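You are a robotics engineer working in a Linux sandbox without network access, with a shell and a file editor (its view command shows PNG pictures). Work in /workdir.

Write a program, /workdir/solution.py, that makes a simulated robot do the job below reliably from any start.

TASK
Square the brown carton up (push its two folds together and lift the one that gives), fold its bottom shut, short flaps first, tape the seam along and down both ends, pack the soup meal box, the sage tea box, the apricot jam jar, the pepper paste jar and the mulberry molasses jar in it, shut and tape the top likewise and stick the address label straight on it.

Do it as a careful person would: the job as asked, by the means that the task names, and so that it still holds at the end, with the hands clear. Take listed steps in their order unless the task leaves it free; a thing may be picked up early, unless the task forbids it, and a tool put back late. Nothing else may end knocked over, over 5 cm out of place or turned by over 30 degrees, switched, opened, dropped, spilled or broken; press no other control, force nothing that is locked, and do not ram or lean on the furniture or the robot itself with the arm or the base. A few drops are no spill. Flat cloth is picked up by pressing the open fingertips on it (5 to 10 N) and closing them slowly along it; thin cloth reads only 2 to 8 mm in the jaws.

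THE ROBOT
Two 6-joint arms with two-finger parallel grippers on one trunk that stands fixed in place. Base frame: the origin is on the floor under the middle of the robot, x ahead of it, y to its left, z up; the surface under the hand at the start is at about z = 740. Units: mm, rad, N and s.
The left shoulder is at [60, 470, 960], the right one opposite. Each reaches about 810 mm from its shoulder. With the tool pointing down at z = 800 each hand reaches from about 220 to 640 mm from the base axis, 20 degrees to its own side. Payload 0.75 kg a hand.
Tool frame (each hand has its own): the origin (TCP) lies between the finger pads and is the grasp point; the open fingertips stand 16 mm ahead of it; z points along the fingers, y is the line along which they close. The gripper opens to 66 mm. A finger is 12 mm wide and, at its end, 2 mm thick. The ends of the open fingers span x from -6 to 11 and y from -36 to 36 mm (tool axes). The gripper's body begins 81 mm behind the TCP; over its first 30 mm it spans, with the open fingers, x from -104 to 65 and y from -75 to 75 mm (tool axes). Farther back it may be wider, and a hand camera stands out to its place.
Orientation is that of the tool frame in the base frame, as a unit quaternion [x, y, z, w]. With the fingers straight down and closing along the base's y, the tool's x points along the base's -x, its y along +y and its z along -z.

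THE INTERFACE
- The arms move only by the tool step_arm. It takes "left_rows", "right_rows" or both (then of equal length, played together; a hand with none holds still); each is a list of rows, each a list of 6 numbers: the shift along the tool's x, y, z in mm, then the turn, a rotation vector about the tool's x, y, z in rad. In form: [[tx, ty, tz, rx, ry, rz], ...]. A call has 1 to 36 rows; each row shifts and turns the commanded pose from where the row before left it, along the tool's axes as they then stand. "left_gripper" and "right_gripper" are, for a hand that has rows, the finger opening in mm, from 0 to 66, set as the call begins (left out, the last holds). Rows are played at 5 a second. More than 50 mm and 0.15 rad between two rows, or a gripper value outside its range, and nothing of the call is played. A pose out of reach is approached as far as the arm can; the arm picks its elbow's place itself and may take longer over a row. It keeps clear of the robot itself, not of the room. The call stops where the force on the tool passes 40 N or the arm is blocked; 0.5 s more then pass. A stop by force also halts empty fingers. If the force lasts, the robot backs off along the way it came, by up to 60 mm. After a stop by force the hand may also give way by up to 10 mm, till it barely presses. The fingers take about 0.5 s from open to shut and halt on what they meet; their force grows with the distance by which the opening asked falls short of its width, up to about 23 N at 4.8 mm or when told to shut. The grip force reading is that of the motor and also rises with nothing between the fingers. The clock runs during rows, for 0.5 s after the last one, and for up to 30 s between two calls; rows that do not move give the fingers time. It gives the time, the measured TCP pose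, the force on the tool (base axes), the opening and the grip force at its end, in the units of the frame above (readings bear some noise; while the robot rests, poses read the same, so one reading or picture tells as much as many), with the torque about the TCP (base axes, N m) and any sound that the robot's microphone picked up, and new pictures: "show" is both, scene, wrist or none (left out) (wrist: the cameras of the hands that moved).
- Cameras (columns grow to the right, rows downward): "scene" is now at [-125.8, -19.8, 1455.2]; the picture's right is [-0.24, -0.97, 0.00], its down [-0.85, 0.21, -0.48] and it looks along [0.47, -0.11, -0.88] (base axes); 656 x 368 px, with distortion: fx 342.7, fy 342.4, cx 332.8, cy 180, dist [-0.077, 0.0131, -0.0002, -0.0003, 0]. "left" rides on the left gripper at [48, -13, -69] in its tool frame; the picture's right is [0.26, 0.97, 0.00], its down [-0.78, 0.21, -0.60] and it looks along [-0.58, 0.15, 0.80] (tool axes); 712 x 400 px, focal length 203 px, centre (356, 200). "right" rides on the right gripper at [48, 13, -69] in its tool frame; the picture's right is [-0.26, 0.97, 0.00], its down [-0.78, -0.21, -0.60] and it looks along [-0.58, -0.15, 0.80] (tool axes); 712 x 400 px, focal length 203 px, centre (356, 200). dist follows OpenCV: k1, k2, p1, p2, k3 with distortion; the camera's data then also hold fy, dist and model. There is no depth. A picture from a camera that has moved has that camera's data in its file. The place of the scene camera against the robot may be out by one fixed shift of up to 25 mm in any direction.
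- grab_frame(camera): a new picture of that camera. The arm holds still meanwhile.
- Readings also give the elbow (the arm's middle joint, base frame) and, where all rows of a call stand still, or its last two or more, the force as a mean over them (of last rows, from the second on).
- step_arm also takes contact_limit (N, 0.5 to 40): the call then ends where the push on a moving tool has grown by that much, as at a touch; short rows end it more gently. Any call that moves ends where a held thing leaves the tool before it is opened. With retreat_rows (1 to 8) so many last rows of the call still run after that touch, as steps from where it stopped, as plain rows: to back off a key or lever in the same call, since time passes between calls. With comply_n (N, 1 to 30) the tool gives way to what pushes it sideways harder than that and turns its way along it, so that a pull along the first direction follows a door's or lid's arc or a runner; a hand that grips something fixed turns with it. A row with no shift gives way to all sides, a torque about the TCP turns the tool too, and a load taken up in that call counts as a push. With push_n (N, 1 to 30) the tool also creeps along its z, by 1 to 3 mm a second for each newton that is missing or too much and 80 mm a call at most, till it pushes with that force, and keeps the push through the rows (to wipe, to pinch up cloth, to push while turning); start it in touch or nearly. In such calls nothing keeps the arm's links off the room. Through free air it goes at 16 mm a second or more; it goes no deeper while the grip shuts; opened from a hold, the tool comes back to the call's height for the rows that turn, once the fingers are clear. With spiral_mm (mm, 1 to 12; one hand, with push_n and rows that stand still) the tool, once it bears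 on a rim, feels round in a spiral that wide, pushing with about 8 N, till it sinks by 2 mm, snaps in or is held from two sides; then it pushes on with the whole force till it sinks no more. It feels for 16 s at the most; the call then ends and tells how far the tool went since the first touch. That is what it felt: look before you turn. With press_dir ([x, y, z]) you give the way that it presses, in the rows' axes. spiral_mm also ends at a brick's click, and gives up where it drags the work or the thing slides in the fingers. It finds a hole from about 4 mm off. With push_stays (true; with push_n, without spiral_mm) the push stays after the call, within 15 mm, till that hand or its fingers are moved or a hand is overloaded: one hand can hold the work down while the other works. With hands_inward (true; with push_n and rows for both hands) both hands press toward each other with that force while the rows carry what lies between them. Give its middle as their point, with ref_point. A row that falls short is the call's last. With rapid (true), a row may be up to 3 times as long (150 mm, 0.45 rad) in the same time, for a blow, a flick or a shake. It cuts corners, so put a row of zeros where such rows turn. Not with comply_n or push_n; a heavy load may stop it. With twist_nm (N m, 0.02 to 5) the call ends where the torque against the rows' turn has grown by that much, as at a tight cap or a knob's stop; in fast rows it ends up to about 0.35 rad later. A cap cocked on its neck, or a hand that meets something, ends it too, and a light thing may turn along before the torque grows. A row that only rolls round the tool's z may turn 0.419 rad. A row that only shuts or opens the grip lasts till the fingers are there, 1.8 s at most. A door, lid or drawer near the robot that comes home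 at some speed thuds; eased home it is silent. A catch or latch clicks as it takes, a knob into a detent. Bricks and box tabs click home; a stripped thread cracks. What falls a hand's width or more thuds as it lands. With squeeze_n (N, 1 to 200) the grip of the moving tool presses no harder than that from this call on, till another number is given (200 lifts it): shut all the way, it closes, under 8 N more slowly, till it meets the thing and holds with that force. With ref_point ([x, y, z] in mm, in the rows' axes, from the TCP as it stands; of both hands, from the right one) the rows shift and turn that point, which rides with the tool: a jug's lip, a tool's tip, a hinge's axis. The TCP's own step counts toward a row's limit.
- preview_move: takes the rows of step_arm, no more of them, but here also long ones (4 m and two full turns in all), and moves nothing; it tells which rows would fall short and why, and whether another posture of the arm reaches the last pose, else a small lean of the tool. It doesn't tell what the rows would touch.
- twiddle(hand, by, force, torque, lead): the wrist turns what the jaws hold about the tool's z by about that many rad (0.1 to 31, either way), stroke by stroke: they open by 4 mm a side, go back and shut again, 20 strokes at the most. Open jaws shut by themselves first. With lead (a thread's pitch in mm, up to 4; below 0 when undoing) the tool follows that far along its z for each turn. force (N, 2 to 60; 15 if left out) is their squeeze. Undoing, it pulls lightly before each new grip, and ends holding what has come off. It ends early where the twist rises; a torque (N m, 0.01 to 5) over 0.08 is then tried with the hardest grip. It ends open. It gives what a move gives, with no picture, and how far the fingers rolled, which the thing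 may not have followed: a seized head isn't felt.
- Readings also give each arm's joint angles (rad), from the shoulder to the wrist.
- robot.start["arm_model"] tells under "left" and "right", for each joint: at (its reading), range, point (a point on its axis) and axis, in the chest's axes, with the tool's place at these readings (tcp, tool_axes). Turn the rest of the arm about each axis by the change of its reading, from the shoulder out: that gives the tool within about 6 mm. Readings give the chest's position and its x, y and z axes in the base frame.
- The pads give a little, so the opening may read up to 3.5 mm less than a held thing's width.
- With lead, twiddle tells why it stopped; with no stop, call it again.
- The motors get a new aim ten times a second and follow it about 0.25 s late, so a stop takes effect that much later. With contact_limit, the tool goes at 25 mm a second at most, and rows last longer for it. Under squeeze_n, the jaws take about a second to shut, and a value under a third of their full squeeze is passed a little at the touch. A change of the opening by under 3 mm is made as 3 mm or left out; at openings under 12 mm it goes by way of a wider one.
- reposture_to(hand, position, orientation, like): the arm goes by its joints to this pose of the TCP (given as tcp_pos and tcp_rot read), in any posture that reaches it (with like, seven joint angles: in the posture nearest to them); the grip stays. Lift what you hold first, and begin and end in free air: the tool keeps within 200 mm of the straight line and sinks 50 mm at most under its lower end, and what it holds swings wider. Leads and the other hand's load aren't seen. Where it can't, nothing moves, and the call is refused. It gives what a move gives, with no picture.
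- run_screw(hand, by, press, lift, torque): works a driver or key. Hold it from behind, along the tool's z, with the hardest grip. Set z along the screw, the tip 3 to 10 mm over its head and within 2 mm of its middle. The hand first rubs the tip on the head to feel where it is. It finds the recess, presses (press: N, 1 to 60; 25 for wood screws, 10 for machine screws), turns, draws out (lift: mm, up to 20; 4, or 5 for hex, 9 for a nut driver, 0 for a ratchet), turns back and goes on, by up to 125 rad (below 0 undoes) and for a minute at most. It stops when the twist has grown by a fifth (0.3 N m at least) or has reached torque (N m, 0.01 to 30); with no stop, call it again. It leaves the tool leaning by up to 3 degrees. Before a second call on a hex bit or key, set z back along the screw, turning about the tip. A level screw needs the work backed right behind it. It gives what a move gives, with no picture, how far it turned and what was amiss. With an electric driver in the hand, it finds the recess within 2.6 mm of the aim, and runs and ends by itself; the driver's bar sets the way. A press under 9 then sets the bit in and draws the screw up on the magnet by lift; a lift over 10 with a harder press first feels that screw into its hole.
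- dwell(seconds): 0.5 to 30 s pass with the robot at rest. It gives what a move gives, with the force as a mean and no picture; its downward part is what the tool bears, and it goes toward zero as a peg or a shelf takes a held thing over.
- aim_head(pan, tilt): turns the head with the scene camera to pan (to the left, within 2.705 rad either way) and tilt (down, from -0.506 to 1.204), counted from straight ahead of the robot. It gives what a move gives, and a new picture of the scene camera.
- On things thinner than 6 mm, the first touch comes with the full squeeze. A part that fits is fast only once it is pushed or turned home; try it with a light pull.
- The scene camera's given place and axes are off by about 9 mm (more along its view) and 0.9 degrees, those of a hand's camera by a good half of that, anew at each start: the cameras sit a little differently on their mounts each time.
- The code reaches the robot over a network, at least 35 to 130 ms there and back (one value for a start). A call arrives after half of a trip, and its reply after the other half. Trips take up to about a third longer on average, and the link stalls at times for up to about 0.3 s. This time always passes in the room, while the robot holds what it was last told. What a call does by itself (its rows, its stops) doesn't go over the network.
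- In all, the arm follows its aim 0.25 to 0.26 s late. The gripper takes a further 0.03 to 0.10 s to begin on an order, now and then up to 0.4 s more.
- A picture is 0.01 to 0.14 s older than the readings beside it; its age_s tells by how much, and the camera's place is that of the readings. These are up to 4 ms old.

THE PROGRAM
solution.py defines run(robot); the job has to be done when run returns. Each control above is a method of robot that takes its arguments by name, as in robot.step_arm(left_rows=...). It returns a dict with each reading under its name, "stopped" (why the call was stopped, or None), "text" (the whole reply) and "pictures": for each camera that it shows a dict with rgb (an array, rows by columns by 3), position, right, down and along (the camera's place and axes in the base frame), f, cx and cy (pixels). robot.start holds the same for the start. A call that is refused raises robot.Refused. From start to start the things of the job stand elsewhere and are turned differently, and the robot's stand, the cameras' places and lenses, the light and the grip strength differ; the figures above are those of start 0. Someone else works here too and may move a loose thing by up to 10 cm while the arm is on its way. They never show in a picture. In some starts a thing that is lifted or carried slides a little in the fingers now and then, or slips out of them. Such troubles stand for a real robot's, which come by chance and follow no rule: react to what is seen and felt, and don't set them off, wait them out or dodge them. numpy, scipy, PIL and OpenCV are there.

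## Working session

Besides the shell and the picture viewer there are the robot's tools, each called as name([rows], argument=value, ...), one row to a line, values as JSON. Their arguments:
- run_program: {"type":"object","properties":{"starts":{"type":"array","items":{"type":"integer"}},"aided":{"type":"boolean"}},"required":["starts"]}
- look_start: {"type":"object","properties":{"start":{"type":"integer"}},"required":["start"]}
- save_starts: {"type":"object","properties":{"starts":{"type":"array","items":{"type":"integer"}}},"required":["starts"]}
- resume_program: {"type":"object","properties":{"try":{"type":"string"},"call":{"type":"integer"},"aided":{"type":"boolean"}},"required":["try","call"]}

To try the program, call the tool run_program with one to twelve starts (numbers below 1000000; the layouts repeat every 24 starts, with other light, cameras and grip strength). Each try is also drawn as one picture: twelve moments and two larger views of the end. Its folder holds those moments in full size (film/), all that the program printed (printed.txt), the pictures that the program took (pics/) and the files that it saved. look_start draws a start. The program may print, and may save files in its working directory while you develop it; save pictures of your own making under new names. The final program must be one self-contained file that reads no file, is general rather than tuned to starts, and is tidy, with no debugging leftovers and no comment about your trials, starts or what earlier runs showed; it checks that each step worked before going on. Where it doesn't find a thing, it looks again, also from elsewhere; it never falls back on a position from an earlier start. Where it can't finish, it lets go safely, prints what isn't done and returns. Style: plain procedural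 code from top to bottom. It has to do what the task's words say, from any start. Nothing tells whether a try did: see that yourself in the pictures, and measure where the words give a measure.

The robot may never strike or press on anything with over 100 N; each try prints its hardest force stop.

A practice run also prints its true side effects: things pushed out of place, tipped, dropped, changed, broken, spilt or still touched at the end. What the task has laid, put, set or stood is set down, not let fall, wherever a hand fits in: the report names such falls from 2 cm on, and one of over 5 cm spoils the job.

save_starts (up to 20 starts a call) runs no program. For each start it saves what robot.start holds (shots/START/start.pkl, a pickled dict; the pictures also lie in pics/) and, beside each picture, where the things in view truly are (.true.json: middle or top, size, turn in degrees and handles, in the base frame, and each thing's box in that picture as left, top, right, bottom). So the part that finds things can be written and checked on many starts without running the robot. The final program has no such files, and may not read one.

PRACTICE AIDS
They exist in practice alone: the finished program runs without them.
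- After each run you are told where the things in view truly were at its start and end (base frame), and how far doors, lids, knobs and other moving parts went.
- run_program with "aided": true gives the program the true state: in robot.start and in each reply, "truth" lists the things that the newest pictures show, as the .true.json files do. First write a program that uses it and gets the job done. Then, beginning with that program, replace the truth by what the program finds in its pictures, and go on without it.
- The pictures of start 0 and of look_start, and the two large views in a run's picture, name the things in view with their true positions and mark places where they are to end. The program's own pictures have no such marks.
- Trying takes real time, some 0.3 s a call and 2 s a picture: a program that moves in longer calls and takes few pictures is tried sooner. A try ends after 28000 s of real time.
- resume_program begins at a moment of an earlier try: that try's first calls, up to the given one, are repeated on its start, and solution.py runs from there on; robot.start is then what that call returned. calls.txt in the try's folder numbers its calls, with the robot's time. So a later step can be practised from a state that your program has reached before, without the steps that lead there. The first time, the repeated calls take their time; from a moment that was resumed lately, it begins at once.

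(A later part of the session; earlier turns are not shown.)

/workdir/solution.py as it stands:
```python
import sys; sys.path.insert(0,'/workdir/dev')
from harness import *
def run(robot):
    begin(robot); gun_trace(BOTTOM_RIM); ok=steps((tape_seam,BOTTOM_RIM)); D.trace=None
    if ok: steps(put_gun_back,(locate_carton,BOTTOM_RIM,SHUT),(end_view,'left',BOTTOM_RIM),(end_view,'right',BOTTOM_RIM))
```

View /workdir/tmp/m.png

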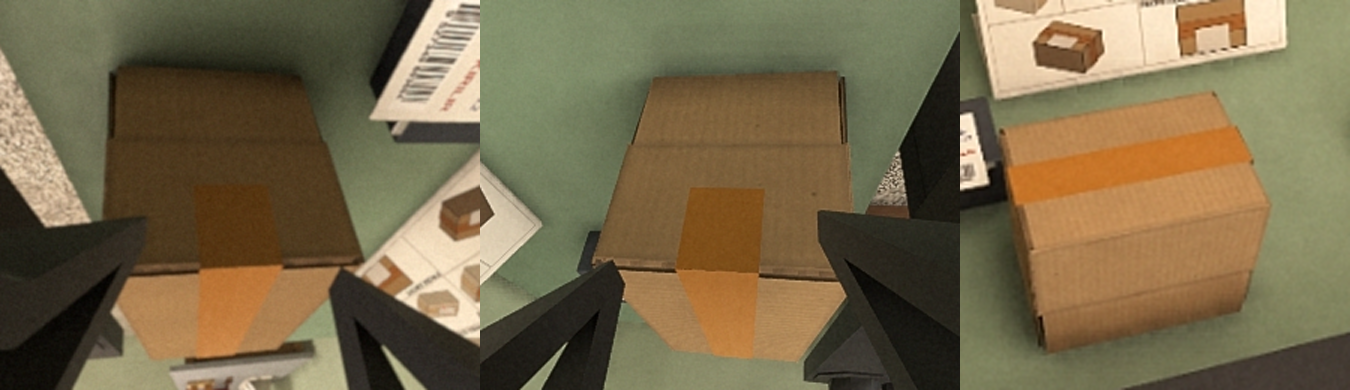

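```bash
cd /workdir; for r in 072 073 074; do echo "--- $r"; tail -n +3 runs/$r*/solution.py; cut -c1-210 runs/$r*/printed.txt | tail -12; done
```

```text
--- 072
def run(robot):
    begin(robot)
    rollover()
    one('left',jpath('left',(V(300,150,1080),ori(-40,20))))
    if W.dry: standup(V(328,-190,895),np.eye(3),(350,-185),841); return
    t=max((T('brown carton %s top flap'%n) for n in ('front','back')),key=lambda t:t['centre'][2])
    y=cstate()[1]; y=y*np.sign(y[1])
    standup(V(*t['pivot']),rz(np.arctan2(-y[0],y[1])),(350,-185),841)
#114  l [400 -34 880] e[  0 -10  18] [-2 -1  0] F[ 2 -2  6] w37 r [ 398 -358  876] e[-2 -2 15] [-2  1  0] F[-4  1  2] w36 
#115  l [397  11 998] e[ -3  -3 -10] [0 1 0] F[-1  0 -4] w36 r [ 398 -392 1016] e[-2  2  8] [-2  2  0] F[ 0  0 -3] w36 C[376, -192, 895] y-91 t180 backB=89 frontB=90 leftB=89 leftwall=87 rightwall=87
#116  l [ 301  150 1078] e[ 1  0 -2] [-1  0  1] F[ 5 -5  2] w36 
#117  r [ 242 -309  977] e[ 0 -2 11] [-3  1 -1] F[2 4 1] w66 
#118  r [ 200 -210 1040] e[0 1 7] [-3  0 -1] F[-1  5  0] w66 
#119  r [ 220 -212  952] e[-2 -3 10] [-3  0  0] F[-1  1  3] w66 
#120  r [ 290 -205  917] e[-4 -9  7] [-3  0  0] F[-2 -4  2] w66 C[382, -192, 895] y-91 t180 backB=89 backT=1 backwall=92 frontB=90 leftB=89 leftwall=87
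#121  r [ 291 -202  920] e[-2 -6 10] [-3  0  0] F[-2 -2  2] w4 C[391, -188, 897] y-90 t178 backB=89 backT=1 backwall=92 frontB=90 frontT=-16 leftB=89 leftwall=87
#122  r [ 426 -196  928] e[-5 -5  3] [-4  1  0] F[-7 -4 -3] w2 C[419, -183, 820] y-92 t89 backT=1 backwall=92 frontB=90 frontT=-4 leftwall=87 rightB=89 rightwall=87
#123  r [ 436 -195  899] e[ 7 -4 25] [-1 -1 -1] F[ 4  0 20] w3 C[428, -181, 792] y-91 t84 backT=1 backwall=92 frontB=90 frontT=2 leftB=89 leftwall=87 rightwall=87
#124  r [ 429 -199  881] e[ 0 -8  7] [-3  0  0] F[2 1 2] w66 
#125  r [ 423 -210  957] e[-5  1 -7] [-4  2  0] F[ 0  1 -4] w66 C[424, -181, 792] y-91 t89 backT=1 backwall=92 frontB=90 frontT=-1 leftwall=87 rightB=89 rightwall=87
--- 073
def run(robot):
    begin(robot)
    c,Z=topframe()
    def S(a,r): return {h:flaparc(c,Z,(0,SIDE[h]),a,r,ori(-90*SIDE[h],25)) for h in SIDE}
    up=lambda P,d:{h:(P[h][0]+V(0,0,d),P[h][1]) for h in P}
    P=up(S(25,60),70)
    repose('right',P['right']); one('left',jpath('left',P['left']))
    bothway([P],left_gripper=0,right_gripper=0,hold=2)
    bothway([S(25,58)],step=15,show='scene')
    bothway([S(a,52) for a in range(10,-51,-15)],step=10,show='scene')
    bothway([S(a,52) for a in range(-65,-96,-15)],step=10,show='scene')
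    bothway([S(a,54) for a in (-70,-45,-20)]+[up(S(0,60),70)],step=15,show='scene')
    def L(a,r): return {h:flaparc(c,Z,(-SIDE[h],0),a,r,ori(-90*SIDE[h],35),SIDE[h]*15) for h in SIDE}
    bothway([up(L(22,60),60)])
    bothway([L(22,58)],step=15,show='scene')
    bothway([L(a,52) for a in range(10,-51,-15)],step=10,show='scene')
    bothway([L(a,52) for a in (-65,-80,-90)],step=10,show='scene')
    bothway([L(a,54) for a in (-70,-45,-20)]+[up(L(0,60),70)],step=15,show='scene')
    move(left=(V(300,150,1080),ori(-40,20)),right=(V(330,-450,1080),ori(40,20)),show='scene')
#127  l [350 -85 978] e[1 4 1] [0 0 1] F[-7 12 -3] w36 
#128  l [350 -87 978] e[1 3 2] [0 0 1] F[-7 13 -4] w0 r [ 343 -276  969] e[-2  0 -8] [-1  1  0] F[ 3  2 -1] w0 
#129  l [350 -88 908] e[1 0 3] [-1  0  1] F[ 6 -8  3] w0 r [ 345 -275  906] e[1 2 1] [0 0 0] F[1 1 5] w0 C[424, -181, 793] y-91 t89 backT=1 backwall=92 frontT=-1 leftB=89 leftT=-3 leftwall=87 rightB=89 rightT=-
#130  l [342 -32 890] e[-8 -8  4] [-1  0 -1] F[  5 -11   4] w0 r [ 341 -338  888] e[-2  3  2] [0 0 0] F[2 3 5] w0 C[420, -183, 794] y-92 t91 backT=1 backwall=92 frontT=-1 leftB=89 leftT=-54 leftwall=87 rightB=8
#131  l [347 -21 863] e[-4 -9 15] [-2 -1  0] F[ 0 -3  6] w0 r [ 342 -349  850] e[0 4 2] [0 0 0] F[2 2 6] w0 C[421, -183, 793] y-92 t90 backT=1 backwall=92 frontT=-1 leftB=89 leftT=-90 leftwall=87 rightB=89 righ
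#132  l [350 -61 984] e[1 3 2] [0 0 0] F[-6 10 -3] w0 r [ 341 -305  972] e[ -3  -3 -11] [-1  2  0] F[ 0 -2 -3] w0 C[421, -183, 792] y-93 t89 backT=1 backwall=92 frontT=-1 leftB=89 leftT=-45 leftwall=87 rightB=8
#133  l [ 290 -156  970] e[-3  1  0] [ 1  0 -1] F[-6 12 -2] w0 r [ 396 -211  960] e[ -4  -3 -10] [-1  1  0] F[-5 -2 -1] w0 
#134  l [ 291 -159  918] e[ 0 -2 10] [-1  0  0] F[ 1 -3  2] w0 r [ 400 -209  906] e[-2 -1 -1] [0 0 0] F[1 0 2] w0 C[421, -183, 792] y-93 t89 backB=89 backT=1 backwall=92 frontB=90 frontT=-1 leftT=-45 leftwall=8
#135  l [ 265 -151  891] e[34  5  3] [-1 -1  3] F[ 12 -11   2] w0 r [ 444 -198  884] e[-18  12  -4] [0 2 2] F[-16  -3   9] w0 C[427, -156, 792] y-76 t89 backB=89 backT=-22 backwall=92 frontB=90 frontT=-19 leftT
#136  l [ 273 -152  883] e[55  4 29] [-3 -2  4] F[12 -4 11] w0 r [ 456 -193  853] e[-19  16  -1] [0 2 3] F[-11   1   8] w0 C[439, -138, 794] y-66 t91 backT=-27 backwall=92 frontB=90 frontT=-18 leftT=-44 leftwal
#137  l [ 264 -156  985] e[-6  1  1] [ 0  0 -1] F[-6 14 -3] w0 r [ 420 -213  969] e[ -3  -4 -15] [-1  2  0] F[-1 -1 -3] w0 C[434, -160, 904] y-75 t96 backT=-17 backwall=92 frontB=90 frontT=-9 leftT=-44 leftwall
#138  l [ 299  147 1080] e[-1 -3  0] [ 0  0 -1] F[ 3 -5  2] w0 r [ 328 -448 1072] e[-2  2 -8] [0 2 1] F[ 0 -1 -4] w0 C[396, 290, 1006] y-23 t100 backB=89 backT=-16 backwall=92 frontB=90 frontT=-9 leftB=89 leftT
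--- 074
def run(robot):
    begin(robot)
    c,Z=topframe()
    up=lambda P,d:{h:(P[h][0]+V(0,0,d),P[h][1]) for h in P}
    def L(a,r,F=0):
        out={}
        for h,pitch,u in (('left',30,25),('right',15,42)):
            s=SIDE[h]; t=np.radians(a)
            P=flaparc(c,Z,(-s,0),a,r,ori(-90*s,pitch),u)
            out[h]=pressed(h,P,Z@V(-s*np.cos(t),0,np.sin(t))*F)
        return out
    bothway([up(L(25,62),50)])
    bothway([L(25,62)],step=15,show='scene')
    bothway([L(5,60),L(-5,60,6),L(-20,60,6)],step=8,show='scene')
    bothway([L(a,58,6) for a in (-35,-50)],step=10,show='scene')
    bothway([L(a,58,6) for a in (-65,-80,-90)],step=10,show='scene')
    bothway([L(a,60) for a in (-70,-45,-20)]+[up(L(0,60),50)],step=15,show='scene')
    move(left=(V(300,150,1080),ori(-40,20)),right=(V(330,-450,1080),ori(40,20)),show='scene')
resumed from /workdir/runs/073_start0/st/0132.pkl
#133  l [ 295 -146  963] e[0 1 2] [0 0 0] F[-5 14 -3] w0 r [ 392 -153  953] e[ -5  -5 -10] [-1  1  0] F[-5 -5 -1] w0 
#134  l [ 296 -147  904] e[ 1  0 -7] [1 0 0] F[  5 -12   1] w0 r [ 397 -150  910] e[ 1 -2 -2] [-1  0  0] F[1 1 3] w0 C[420, -183, 793] y-93 t89 backB=89 backT=1 backwall=92 frontB=90 frontT=-1 leftB=89 leftT=-4
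#135  l [ 251 -144  899] e[30  6 -6] [ 0 -1  2] F[ 9 -8  0] w0 r [ 434 -149  902] e[-20  10 -10] [-1  2  2] F[-13  -4   1] w0 C[417, -178, 793] y-90 t89 backB=89 backT=-28 backwall=92 frontB=90 frontT=-23 leftB
#136  l [ 246 -141  895] e[41  2 16] [-2 -2  3] F[7 0 6] w0 r [ 455 -148  882] e[-18  11  -6] [-1  2  1] F[-13  -4   4] w0 C[416, -177, 794] y-91 t91 backB=89 backT=-31 backwall=92 frontB=90 frontT=-66 leftB=89
#137  l [ 237 -142  867] e[27 -6 28] [-3 -2  2] F[ 5 -3 10] w0 r [ 472 -150  846] e[-5  5  0] [0 0 0] F[-3 -1  6] w0 C[416, -177, 794] y-91 t91 backB=89 backT=-82 backwall=92 frontB=90 frontT=-108 leftB=89 left
#138  l [ 264 -146  968] e[-5  0  3] [ 0  0 -1] F[-6 14 -3] w0 r [ 421 -152  947] e[ -2  -3 -20] [-2  2  0] F[ 0  0 -4] w0 C[403, -179, 792] y-93 t89 backT=-41 backwall=92 frontB=90 frontT=-56 leftB=89 leftT=-4
#139  l [ 298  145 1080] e[-2 -5  0] [-1  0 -1] F[ 3 -5  3] w0 r [ 332 -450 1073] e[ 2  0 -7] [0 1 0] F[4 1 1] w0 C[403, -179, 792] y-93 t89 backT=-41 frontT=-56 leftT=-45 leftwall=87 rightB=89 rightT=-50 right
```

```bash
cd /workdir; wc -l src/*.py dev/*.py; cat solution.py; cat src/a_base.py
```

```text
   390 src/a_base.py
   220 src/b_see.py
   192 src/c_survey.py
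    57 src/d_carton.py
   151 src/d_goods.py
   106 src/e_erect.py
    67 src/f_close.py
   151 src/g_tape.py
    18 src/z_run.py
    41 dev/dry.py
    56 dev/edge.py
   150 dev/harness.py
   140 dev/job.py
    47 dev/kin.py
    25 dev/lay.py
   169 dev/mot.py
    21 dev/survey0.py
    33 dev/vis.py
  2034 total
import sys; sys.path.insert(0,'/workdir/dev')
from harness import *
def run(robot):
    begin(robot); gun_trace(BOTTOM_RIM); ok=steps((tape_seam,BOTTOM_RIM)); D.trace=None
    if ok: steps(put_gun_back,(locate_carton,BOTTOM_RIM,SHUT),(end_view,'left',BOTTOM_RIM),(end_view,'right',BOTTOM_RIM))
"""Square up a flat carton, tape its bottom, pack it, tape its top and label it.

Units are mm and N; angles are in degrees, except for joints and rows. A pose is a pair of
position and rotation matrix in the base frame. The joint readings are calibrated against the
cameras first, and all poses in this file are true poses.
"""
import itertools
import re
from types import SimpleNamespace

import cv2
import numpy as np
from scipy.spatial.transform import Rotation

SIDE = {'left': 1, 'right': -1}
TABLE = 740

UPPER_ARM, FOREARM, HAND, CRANK = 305.9, 300.0, 199.7, 0.1974
JOINT_RANGE = np.array([[-3.054, 3.054], [-1.815, 1.222], [0.035, 3.106],
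                        [-3.054, 3.054], [-1.832, 2.199], [-3.054, 3.054]])
STIFFNESS = np.array([85, 230, 190, 45, 120, 20.0])  # N m per rad
# How far the joints sag for each metre of the wrist's and the tool's lever, and how far they trail unloaded (rad).
WRIST_SAG = np.array([0, 0.0354, 0.0246, 0, 0, 0])
TOOL_SAG = np.array([0, 0.0106, 0.0026, 0.044, 0.033, 0])
PLAY = np.array([0.005, 0.0032, 0.0055, 0.0031, 0.0021, 0.0069])
TIP = 0, 0, 16
NO_LOAD = 0, (0, 0, 0)  # a weight, and where it hangs in the tool

state = SimpleNamespace()


class Trouble(Exception):
    """A step did not work."""


# ---------------------------------------------------------------- geometry

def vec(*values):
    return np.array(values, float)


def unit(v):
    return v / np.linalg.norm(v, axis=-1, keepdims=True)


def sin(angle):
    return np.sin(np.radians(angle))


def cos(angle):
    return np.cos(np.radians(angle))


def heading(v):
    return np.degrees(np.arctan2(v[1], v[0]))


def wrap(angle, period=360):
    return (angle + period / 2) % period - period / 2


def rot_x(angle):
    c, s = cos(angle), sin(angle)
    return np.array([[1, 0, 0], [0, c, -s], [0, s, c]])


def rot_y(angle):
    c, s = cos(angle), sin(angle)
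    return np.array([[c, 0, s], [0, 1, 0], [-s, 0, c]])


def rot_z(angle):
    c, s = cos(angle), sin(angle)
    return np.array([[c, -s, 0], [s, c, 0], [0, 0, 1]])


def turn_of(matrix):
    return Rotation.from_matrix(matrix).as_rotvec()


def matrix_of(turn):
    return Rotation.from_rotvec(turn).as_matrix()


def facing(yaw, pitch=0, roll=0):
    """Tool axes whose fingers lean from straight down toward yaw; unrolled, the camera is below."""
    return rot_z(yaw) @ rot_y(180 - pitch) @ rot_z(roll)


def tip_at(point, axes, tip=TIP):
    """The pose that has the fingertips, or another place of the tool, at a point."""
    return point - axes @ tip, axes


def shifted(pose, by):
    return pose[0] + by, pose[1]


def raised(pose, height):
    return shifted(pose, vec(0, 0, height))


def backed(pose, by):
    return shifted(pose, -by * pose[1][:, 2])


def between(a, b, part):
    return a[0] + part * (b[0] - a[0]), a[1] @ matrix_of(part * turn_of(a[1].T @ b[1]))


# ---------------------------------------------------------------- the arms

def shoulder(hand):
    return vec(60, 470 * SIDE[hand], 960)


def forward(hand, joints):
    """The tool's pose at these joint angles."""
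    q = np.degrees(joints + vec(0, CRANK, -CRANK, 0, 0, 0))
    mirror = -SIDE[hand]
    upper = rot_z(mirror * q[0]) @ rot_y(q[1])
    fore = upper @ rot_y(q[2])
    axes = fore @ rot_z(mirror * q[3]) @ rot_y(q[4]) @ rot_z(mirror * q[5])
    return shoulder(hand) + UPPER_ARM * upper[:, 2] + FOREARM * fore[:, 2] + HAND * axes[:, 2], axes


def inverse(hand, pose, near=None):
    """Joint angles for a pose, with the wrist's posture nearest to near; None if out of reach."""
    wrist = pose[0] - HAND * pose[1][:, 2] - shoulder(hand)
    reach = np.linalg.norm(wrist)
    if not 60 < reach < UPPER_ARM + FOREARM - 1:
        return None
    pan = np.arctan2(wrist[1], wrist[0])
    tilt = np.arccos(wrist[2] / reach)
    tilt -= np.arccos((UPPER_ARM ** 2 + reach ** 2 - FOREARM ** 2) / (2 * UPPER_ARM * reach))
    bend = np.arccos((reach ** 2 - UPPER_ARM ** 2 - FOREARM ** 2) / (2 * UPPER_ARM * FOREARM))
    m = (rot_z(np.degrees(pan)) @ rot_y(np.degrees(tilt + bend))).T @ pose[1]
    a, b, c = np.arctan2(m[1, 2], m[0, 2]), np.arccos(np.clip(m[2, 2], -1, 1)), np.arctan2(m[2, 1], -m[2, 0])
    mirror = vec(-1, 1, 1, -1, 1, -1) if hand == 'left' else 1
    plain = vec(pan, tilt - CRANK, bend + CRANK, a, b, c) * mirror
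    flipped = wrap(vec(pan, tilt - CRANK, bend + CRANK, a + np.pi, -b, c + np.pi), 2 * np.pi) * mirror
    if near is None or np.abs(plain - near).sum() < np.abs(flipped - near).sum():
        return plain
    return flipped


def joint_room(joints):
    """How far the nearest joint is from its stop."""
    if joints is None:
        return -1
    return min((joints - JOINT_RANGE[:, 0]).min(), (JOINT_RANGE[:, 1] - joints).min())


def reachable(hand, poses, near=None, room=0.1):
    """Whether the arm can follow these poses without a jump and with something to spare."""
    for k, pose in enumerate(poses):
        joints = inverse(hand, pose, near)
        if joints is None or joint_room(joints - state.errors[hand][:6]) < room or joints[2] < 0.35 + room:
            return False
        if k and np.abs(joints - near).max() > 1:
            return False
        near = joints
    return True


def joint_readings(hand):
    return np.delete(state.reply[hand + '_joint angles'], 2)


def joints_now(hand):
    return joint_readings(hand) + state.errors[hand][:6]


def pose_now(hand):
    return forward(hand, joints_now(hand))


def pose_reading(hand):
    return vec(*state.reply[hand + '_tcp_pos']), Rotation.from_quat(state.reply[hand + '_tcp_rot']).as_matrix()


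def opening(hand):
    return state.reply[hand + '_gripper_width']


def levers(hand, joints, *points):
    """How points that ride with the tool move with each joint, in m per rad."""
    def places(trial):
        position, axes = forward(hand, trial)
        return position + np.array(points) @ axes.T

    return (np.array([places(joints + 1e-5 * axis) for axis in np.eye(6)]) - places(joints)).swapaxes(0, 1) / 1e-2


def pressing(hand, pose, force, point=TIP):
    """The aim under which the soft arm, standing at pose, exerts a force at a point of the tool."""
    joints = inverse(hand, pose, joints_now(hand))
    if joints is None:
        raise Trouble(f'a place is out of the {hand} arm\'s reach')
    return forward(hand, joints + levers(hand, joints, point)[0] @ force / STIFFNESS)


def order_for(hand, joints, senses):
    """The joint readings to ask for so that the joints, turning in these senses, get to these true angles."""
    tool, wrist, load = levers(hand, joints, (0, 0, 0), (0, 0, -HAND), state.load[hand][1])[..., 2]
    sag = -(TOOL_SAG * tool + WRIST_SAG * wrist + state.load[hand][0] * load / STIFFNESS)
    return joints - state.errors[hand][:6] + state.trim[hand] - sag + senses * (PLAY + 0.45 * np.abs(sag))


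# ---------------------------------------------------------------- keeping clear

def hull(pose, width=66):
    """Points on the outside of a hand."""
    half = width / 2
    points = [(x * (6 + 24 * t), y * (half + 3 + 29 * t), 16 - 82 * t)
              for t in np.linspace(0, 1, 5) for x in (-1, 0, 1) for y in (-1, 1)]
    points += itertools.product((-22, 22), range(-75, 76, 25), (-81, -110))
    points += [(x, y, z) for x, z in ((45, -66), (68, -78), (72, -105)) for y in (-35, 0, 35)]
    points += itertools.product((-60, -104), (-15, 15), (-86, -125))
    points += itertools.product((-40, 40), (-40, 40), (-150, -200, -240))
    return pose[0] + np.array(points) @ pose[1].T


def block(middle, yaw, half, top):
    """An upright block on the table."""
    return SimpleNamespace(middle=vec(*middle[:2], 0), yaw=yaw, half=vec(*half), top=top)


def beside(points, thing):
    """How far points lie from a block, seen from above."""
    return (np.abs((points - thing.middle) @ rot_z(thing.yaw))[..., :2] - thing.half).max(-1)


def clearance(points, but=()):
    """The least distance of these points from the known things."""
    least = np.inf
    for name, thing in state.things.items():
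        if name not in but:
            least = min(least, np.maximum(beside(points, thing), points[:, 2] - thing.top).min())
    return least


# ---------------------------------------------------------------- moving

def call(control, **arguments):
    reply = getattr(state.robot, control)(**arguments)
    if 'time_s' in reply:
        state.reply = reply
        state.sounds += ' '.join(re.findall(r'heard: (.*)', reply['text'])) + ' '
    return reply


def lay_out(ways, step, turn):
    """Cut the ways of both hands into poses that lie one row apart."""
    paths = {hand: [state.aim[hand]] for hand in ways}
    for ends in zip(*ways.values()):
        legs = [(paths[hand][-1], end) for hand, end in zip(ways, ends)]
        rows = max(max(np.linalg.norm(b[0] - a[0]) / step, np.linalg.norm(turn_of(a[1].T @ b[1])) / turn)
                   for a, b in legs)
        for hand, (a, b) in zip(ways, legs):
            paths[hand] += [between(a, b, part) for part in np.linspace(0, 1, int(rows) + 2)[1:]]
    return paths


def orders_for(hand, path):
    """For each pose of a path: the pose to ask for, and the senses in which the joints turn there."""
    joints, orders = inverse(hand, path[0], joints_now(hand)), [(state.order[hand], state.senses[hand])]
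    for pose in path[1:]:
        before, joints = joints, inverse(hand, pose, joints)
        if joints is None or joint_room(joints - state.errors[hand][:6]) < 0.02:
            raise Trouble(f'a place is out of the {hand} arm\'s reach')
        senses = np.clip(orders[-1][1] + (joints - (joints if before is None else before)) / 0.002, -1, 1)
        orders.append((forward(hand, order_for(hand, joints, senses)), senses))
    return orders


def move(ways, step=30, turn=0.09, wait=0, grip=None, **options):
    """Move hands through poses ({hand: pose or list of poses}); tells why it stopped, if it did."""
    ways = {hand: [way] if isinstance(way, tuple) else list(way) for hand, way in ways.items()}
    paths = {hand: path + path[-1:] * wait for hand, path in lay_out(ways, step, turn).items()}
    orders = {hand: orders_for(hand, path) for hand, path in paths.items()}
    for hand in ways if grip is not None else ():
        options[hand + '_gripper'] = grip[hand] if isinstance(grip, dict) else grip
    count = len(next(iter(paths.values()))) - 1
    for first in range(0, count, 36):
        last = min(first + 36, count)
        for hand in ways:
            options[hand + '_rows'] = [np.r_[a[1].T @ (b[0] - a[0]), turn_of(a[1].T @ b[1])].tolist()
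                                       for (a, _), (b, _) in itertools.pairwise(orders[hand][first:last + 1])]
        leads = {hand: state.order[hand][0] - pose_reading(hand)[0] for hand in ways}
        reply = call('step_arm', **options)
        for hand in ways:
            state.aim[hand], (state.order[hand], state.senses[hand]) = paths[hand][last], orders[hand][last]
            if reply['stopped']:
                note_stop(hand, orders[hand][first:last + 1], leads[hand], reply)
        if reply['stopped']:
            if 'left the tool' not in reply['stopped'] or any(state.load[hand][0] for hand in ways):
                return reply['stopped']
            # A flap has slipped from between empty fingers: go on with the rest of the way.
            done = min(count, first + int(re.search(r'in row (\d+)', reply['text']).group(1)) + 1)
            return move({hand: path[done:] for hand, path in paths.items()}, step * 1.01, turn * 1.01)
    return None


def note_stop(hand, orders, lead, reply):
    """Work out where the robot's command, which began a call with this lead on the tool, lies after a stop."""
    state.aim[hand], state.order[hand] = pose_now(hand), pose_reading(hand)
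    row = re.search(r'in row (\d+)', reply['text'])
    if row:
        k = min(int(row.group(1)), len(orders) - 1)
        (a, _), (b, state.senses[hand]) = orders[k - 1], orders[k]
        if 'on the row\'s line' in reply['text']:
            along = b[0] - a[0]
            state.order[hand] = between(a, b, (pose_reading(hand)[0] + lead - a[0]) @ along / max(along @ along, 1e-6))


def go(hand, way, **options):
    return move({hand: way}, **options)


def nudge(hand, by, **options):
    return go(hand, shifted(state.aim[hand], vec(*by)), **options)


def set_grip(hand, width, **options):
    return go(hand, state.aim[hand], grip=width, wait=3, **options)


def touch_down(hand, pose, force=6):
    """Lower a hand onto what lies under it at about this pose; tells how much higher that was."""
    go(hand, raised(pose, 22), step=15)
    settle(hand)
    go(hand, raised(pose, 12), step=4)
    if not go(hand, raised(pose, -25), step=3, contact_limit=force):
        raise Trouble(f'the {hand} hand found nothing to bear on')
    return pose_now(hand)[0][2] - pose[0][2]


def settle(hand, within=2):
    """In free air, work off what the arm still lags behind its aim."""
    for _ in range(3):
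        if np.abs(state.aim[hand][0] - pose_now(hand)[0]).max() < within:
            break
        short = inverse(hand, state.aim[hand], joints_now(hand)) - joints_now(hand)
        state.trim[hand] = state.trim[hand] + np.clip(short, -0.02, 0.02) * (short * state.senses[hand] > 0)
        state.senses[hand] = np.where(np.abs(short) > 0.002, np.sign(short), state.senses[hand])
        go(hand, state.aim[hand], wait=1)


def swing(hand, joints, halvings=3):
    """Go to these joint angles, all joints together."""
    state.trim[hand] = np.zeros(6)
    senses = np.sign(joints - joints_now(hand))
    order = np.clip(order_for(hand, joints, senses), *JOINT_RANGE.T)
    position, axes = forward(hand, order)
    try:
        call('reposture_to', hand=hand, position=position.tolist(), like=np.insert(order, 2, 0).tolist(),
             orientation=Rotation.from_matrix(axes).as_quat().tolist())
        state.aim[hand], state.order[hand], state.senses[hand] = forward(hand, joints), (position, axes), senses
    except state.robot.Refused:
        if not halvings:
            raise Trouble(f'the {hand} arm finds no way') from None
        swing(hand, (joints_now(hand) + joints) / 2, halvings - 1)
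        swing(hand, joints, halvings - 1)


def travel(hand, pose, near=None):
    """Take an empty hand to a pose, over whatever stands in between."""
    start, end = joints_now(hand), inverse(hand, pose, near)
    if end is None or joint_room(end - state.errors[hand][:6]) < 0.01:
        raise Trouble(f'a place is out of the {hand} arm\'s reach')
    wanted = min(30, *(clearance(hull(forward(hand, joints))) - 5 for joints in (start, end)))
    routes = [[start, end]]
    for lift in (0.15, 0.3, 0.5, 0.7):
        up = vec(0, -lift, 0, 0, 0, 0)
        routes += [[start, (start + end) / 2 + up, end], [start, start + up, end + up, end]]

    def room(route):
        return min(clearance(hull(forward(hand, a + part * (b - a))))
                   for a, b in itertools.pairwise(route) for part in np.linspace(0, 1, 16))

    route = next((route for route in routes if room(route) >= wanted), None) or max(routes, key=room)
    for joints in route[1:]:
        swing(hand, joints)


def park(*hands):
    """Take hands out of the scene camera's view of the table."""
    for hand in hands:
        travel(hand, (vec(230, 540 * SIDE[hand], 1080), facing(20 * SIDE[hand], 15)))
```

```bash
cd /workdir; cat src/d_carton.py src/e_erect.py src/f_close.py src/z_run.py
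```

```text
# ---------------------------------------------------------------- seeing the open carton

BOTTOM_RIM, TOP_RIM = TABLE + 177, TABLE + 101  # the long flaps' hinges when that end is up
OPEN, SHUT = vec(0, 0, 0, 0), vec(90, 90, 90, 90)  # angles of the near, left, far and right flap
LYING = None


def carton_faces(rim, upper, lower, skew):
    """The standing carton with these flap angles at its ends or, with no rim, the carton on its side."""
    ring = np.array([(x * cos(skew), y + x * sin(skew), 0) for x, y in ((-78, -113), (-78, 113), (78, 113), (78, -113))])
    faces = []
    for k, (a, b) in enumerate(zip(ring, np.roll(ring, -1, 0))):
        along, hinge = unit(b - a), vec(0, 0, 47 if k % 2 else 50.5)
        faces.append((a - hinge, b - hinge, b + hinge, a + hinge))
        for sign, angle in ((1, upper[k]), (-1, lower[k])):
            flap = 77 * (sin(angle) * np.cross(along, vec(0, 0, 1)) + vec(0, 0, sign * cos(angle)))
            c, d = a + 4 * along + sign * hinge, b - 4 * along + sign * hinge
            faces.append((c, d, d + flap, c + flap))
    if rim is LYING:
        return np.array(faces) @ rot_y(-90).T + vec(0, 78 * sin(skew), TABLE + 78.5 * cos(skew))
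    return np.array(faces) + vec(0, 0, rim - 50.5)


def match_carton(view, faces, guess):
    """Roughly where near guess these faces best cover cardboard and leave the table free."""
    rgb = view.shot.rgb
    worth = np.float32(shows(rgb, CARD) | shows(rgb, TAPE)) - np.float32(shows(rgb, GREEN))
    middle, best = vec(*guess[:2], faces[..., 2].mean()), (-np.inf, guess)
    for turn in range(-30, 31, 10):
        cover = np.float32(silhouette(view, placed(faces, *guess[:2], guess[2] + turn)))
        score = cv2.matchTemplate(np.pad(worth, 70), cover, cv2.TM_CCORR) / np.sqrt(cover.sum()) - 0.05 * abs(turn)
        shift = vec(*np.unravel_index(score.argmax(), score.shape))[::-1] - 70
        if score.max() > best[0]:
            best = score.max(), vec(*on_level(view, project(view, middle) + shift, middle[2])[:2], guess[2] + turn)
    return best[1]


def note_carton(top, spread=0):
    state.things['carton'] = block(state.carton, state.carton[2], (80 + spread, 115 + spread), top)


def locate_carton(rim, upper=OPEN, lower=None, loose=3):
    """Measure the carton's place; tells its skew and the angles of its upper flaps, which may be loose degrees off."""
    lower = (SHUT if rim == TOP_RIM else OPEN) if lower is None else lower
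    for view in views_from_elsewhere():
        guess = match_carton(view, carton_faces(rim, upper, lower, 0), state.carton)
        figures, share = fit(lambda f: [(view, placed(carton_faces(rim, f[4:], lower, f[3]), *f[:3]), CARD)],
                             (*guess, 0, *upper), (15, 15, 8, 15 if rim is LYING else 3, *[loose] * 4), (16, 9, 5, 3))
        if share > 0.5:
            state.carton = figures[:3]
            faces = carton_faces(rim, figures[4:], lower, figures[3]).reshape(-1, 3)
            low, high = faces.min(0), faces.max(0)
            state.things['carton'] = block(placed((low + high) / 2, *state.carton), figures[2], (high - low)[:2] / 2, high[2])
            return figures[3], figures[4:]
    raise Trouble('the carton is not as it should be')


# ---------------------------------------------------------------- setting the carton up

def locate_flat_carton():
    for view in views_from_elsewhere():
        place = find_flat_carton(view)
        if place is not None:
            note_place('flat carton', place)
            return place
    raise Trouble('the flat carton is nowhere to be seen')


def drag_flat_carton():
    """Slide the flat carton under two fingertips to where both hands have room at its folds."""
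    gun = state.places['tape gun']
    goal = vec(max(320, gun[0] - 70), gun[1] + 433, 0)
    for _ in range(6):
        park('right')
        place = locate_flat_carton()
        if (np.abs(place - goal) < (15, 15, 5)).all():
            return

        def over(part, height=0):
            x, y, yaw = place + part * (goal - place)
            return tip_at(placed(vec(0, -75, TABLE + 12 + height), x, y, yaw), facing(90 + yaw))

        travel('right', over(0, 70))
        set_grip('right', 66)
        height = touch_down('right', over(0))
        pull = vec(*3 * unit(goal - place)[:2], -10)
        go('right', [pressing('right', over(part, height), pull) for part in np.linspace(0, 1, 8)], step=10, turn=0.04)
        go('right', raised(pose_now('right'), 70), step=15)
    raise Trouble('the flat carton cannot be slid into place')


def fold_aim(hand, place, level, angle, force=0, off=0):
    """A hand's aim at its fold of the lying carton, whose short walls stand at this angle and bear this force.

    The left hand is a stop on the table; the right one has the upper edge of its fingertips in the fold's
    notch. The carton is let slide to the right as it rises.
    """
    bending = np.interp(angle, (5, 20), (0, 4)) * (force > 0)
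    push = force * vec(0, cos(angle), -sin(angle)) + bending * vec(0, sin(angle), cos(angle))
    if hand == 'left':
        axes, tip = facing(-90, np.interp(angle, (40, 90), (35, 44)), -90), TIP
        point, push = vec(0, 113 + off, level), vec(0, -push[1], -2 - 0.4 * push[1])
    else:
        axes, tip = facing(90, np.interp(angle, (40, 130), (36, 0))), (-6, 0, 16)
        point = vec(0, -111 - 150 * cos(angle) - off, level + 2 + 150 * sin(angle))
    frame, slide = rot_z(place[2]), vec(0, np.interp(angle, (15, 50), (0, 50)), 0)
    return pressing(hand, tip_at(placed(point - slide, *place), frame @ axes, tip), frame @ push, tip)


def square_up(last=138):
    """Push the folds together, lift the right one and bend the walls past square, for they spring back."""
    place, level = locate_flat_carton(), {}

    def push(hands, *stages):
        return move({hand: [fold_aim(hand, place, level[hand], *stage) for stage in stages] for hand in hands}, step=6)

    for hand in SIDE:
        pose = fold_aim(hand, place, TABLE, 2, off=16)
        travel(hand, raised(pose, 70))
        set_grip(hand, 0 if hand == 'left' else 66)
        level[hand] = TABLE + touch_down(hand, pose)
    push(SIDE, (2, 0), (2, 10), (10, 10), (12, 20), (15, 20), (25, 13), (40, 9))
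    span = np.linalg.norm(backed(pose_now('left'), -16)[0] - backed(pose_now('right'), -16)[0])
    push(SIDE, (50, 9), (60, 10), (70, 12), (80, 15), (93, 17))
    go('left', [raised(fold_aim('left', place, level['left'], 93, off=off), height) for off, height in ((22, 6), (90, 110))], step=15)
    park('left')
    push(['right'], (100, 16), (110, 13), (120, 10), (130, 8), (last, 8))
    call('dwell', seconds=4); look()
    push(['right'], *((angle, 3) for angle in (130, 120, 110, 100)))
    nudge('right', (0, -20, 50))
    park('right')
    del state.things['flat carton']
    state.carton = place - 55 * rot_z(place[2])[:, 1]
    print('span', span, locate_carton(LYING))


def stand_up(rim, y):
    """Take the lying carton by its upper near flap and stand it on its far end, with that flap's hinge at rim."""
    place = state.carton
    start = placed(vec(-50.5, 0, TABLE + 155), *place)
    end = vec(max(345, state.table_front + 92) + 77, y, rim)

    def holding(hinge, yaw, pitch, back=35):
        return backed((hinge, rot_z(yaw) @ rot_y(pitch) @ facing(10, 90, -90)), back)

    travel('right', raised(holding(start, place[2], 25, 130), 60))
    set_grip('right', 66)
    go('right', [raised(holding(start, place[2], 25, back), -12) for back in (120, 35)], step=15)
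    go('right', holding(start, place[2], 25), step=4, wait=3, grip=0); look()
    if opening('right') < 1:
        raise Trouble('the flap was missed')
    state.load['right'] = 1, (0, 0, 90)
    go('right', [holding(start + vec(20, 0, 40), place[2], 35), holding(vec(end[0] - 70, y, 970), 0, 55),
                 holding(vec(end[0] - 25, y, max(960, rim + 75)), 0, 80), holding(end + vec(0, 0, 50), 0, 96)], step=15); look()
    go('right', [holding(end + vec(0, 0, 20), 0, 96), holding(end + vec(0, 0, -2), 0, 92)], step=6); look()
    state.load['right'] = NO_LOAD
    set_grip('right', 66)
    nudge('right', (0, 0, 90))
    state.carton = vec(end[0] - 77, y, 0)
    note_carton(rim + 77)
    park('right')


# ---------------------------------------------------------------- folding the flaps

NEAR, LEFT, FAR, RIGHT = range(4)


def flap_aim(hand, rim, side, angle, radius, axes, off=6, force=0, shift=(0, 0, 0), tip=TIP):
    """A hand's aim with a fingertip off a flap's outer face, this far from the hinge, pushing inward."""
    frame, outward, up = rot_z(state.carton[2]), rot_z(180 - 90 * side)[:, 0], vec(0, 0, 1)
    hinge = rim * up + (112 * outward - 3.5 * up if side in (LEFT, RIGHT) else 77 * outward)
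    normal = cos(angle) * outward + sin(angle) * up
    point = hinge + radius * (cos(angle) * up - sin(angle) * outward) + off * normal + shift
    return pressing(hand, tip_at(placed(point, *state.carton), frame @ axes, tip), -force * frame @ normal, tip)


def fold_short_flaps(rim, angles):
    """Fold both short flaps with one finger each, and roll the other fingers over the near flap to pin them."""
    def aim(hand, part, off=6, force=0, x=-46, roll=0, width=52):
        side, s = LEFT if hand == 'left' else RIGHT, SIDE[hand]
        return flap_aim(hand, rim, side, angles[side] + part * (95 - angles[side]), 58 - 22 * part,
                        facing(-90 * s, 60 + roll / 12, -s * roll), off, force, (x, 0, 0), (0, s * width / 2, 16))

    def both(*stages, **options):
        move({hand: [aim(hand, *stage) for stage in stages] for hand in SIDE}, **options)

    for hand in SIDE:
        travel(hand, raised(aim(hand, 0, 45), 40))
        set_grip(hand, 52)
    both((0, 45), (0, 8), *((part, 6, 5) for part in np.linspace(0.15, 1, 7)), step=9); look()
    both((1, 5, 5, -46, 45), (1, 5, 4, -42, 70), (1, 5, 4, -38, 90)); look()
    for x, width in ((-32, 34), (-27, 16)):
        both((1, 5, 4, x, 90, width), step=4, wait=1, grip=width); look()
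    both((1, 8, 0, -27, 90, 56), step=8, wait=1, grip=56); look()
    move({hand: [backed(state.aim[hand], 75), raised(backed(state.aim[hand], 100), 50)] for hand in SIDE}, step=12); look()


def fold_long_flaps(rim, angles, last):
    """Fold both long flaps together, so that the light carton stays where it is."""
    def aim(hand, part, off=6, force=0):
        side, yaw = (NEAR, -50) if hand == 'left' else (FAR, 130)
        angle = angles[side] + part * (last - angles[side])
        return flap_aim(hand, rim, side, angle, np.interp(angle, (30, 90), (60, 48)), facing(yaw, 48), off, force)

    def both(*stages, **options):
        move({hand: [aim(hand, *stage) for stage in stages] for hand in SIDE}, **options)

    for hand in SIDE:
        travel(hand, raised(aim(hand, 0, 40), 50))
        set_grip(hand, 0)
    both((0, 40), (0, 8), step=12); look()
    both(*((part, 6, 6) for part in np.linspace(0.1, 0.5, 4)), step=9); look()
    both(*((part, 6, 6) for part in np.linspace(0.6, 1, 4)), step=9); look()
    call('dwell', seconds=30)
    both((0.75,), (0.5,), (0.3, 25), step=12)
    move({hand: raised(state.aim[hand], 50) for hand in SIDE})


def fold_shut(rim):
    """Fold the short flaps and then the long ones, which spring back half way."""
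    _, angles = locate_carton(rim, loose=10)
    fold_short_flaps(rim, angles)
    park('left', 'right')
    locate_carton(rim, vec(30, 88, 0, 88))
    fold_long_flaps(rim, vec(30, 88, 0, 88), 92)
    park('left', 'right')
    locate_carton(rim, vec(52, 90, 52, 90))


# ---------------------------------------------------------------- the job

def start_up(robot):
    state.robot, state.reply, state.places, state.gains = robot, robot.start, {}, {}
    state.sounds = ''
    state.things = {'unknown': block((450, 0), 0, (250, 900), TABLE + 80), 'stand': block((100, 0), 0, (100, 700), 835)}
    state.errors = {'scene': np.zeros(7), 'left': np.zeros(12), 'right': np.zeros(12)}
    state.aim, state.order, state.senses, state.trim, state.load = {}, {}, {}, {}, {}
    for hand in SIDE:
        state.aim[hand], state.order[hand], state.load[hand] = pose_now(hand), pose_reading(hand), NO_LOAD
        state.senses[hand], state.trim[hand] = np.zeros(6), np.zeros(6)


def get_ready():
    park('left', 'right')
    call('aim_head', pan=-0.25, tilt=0.93)
```

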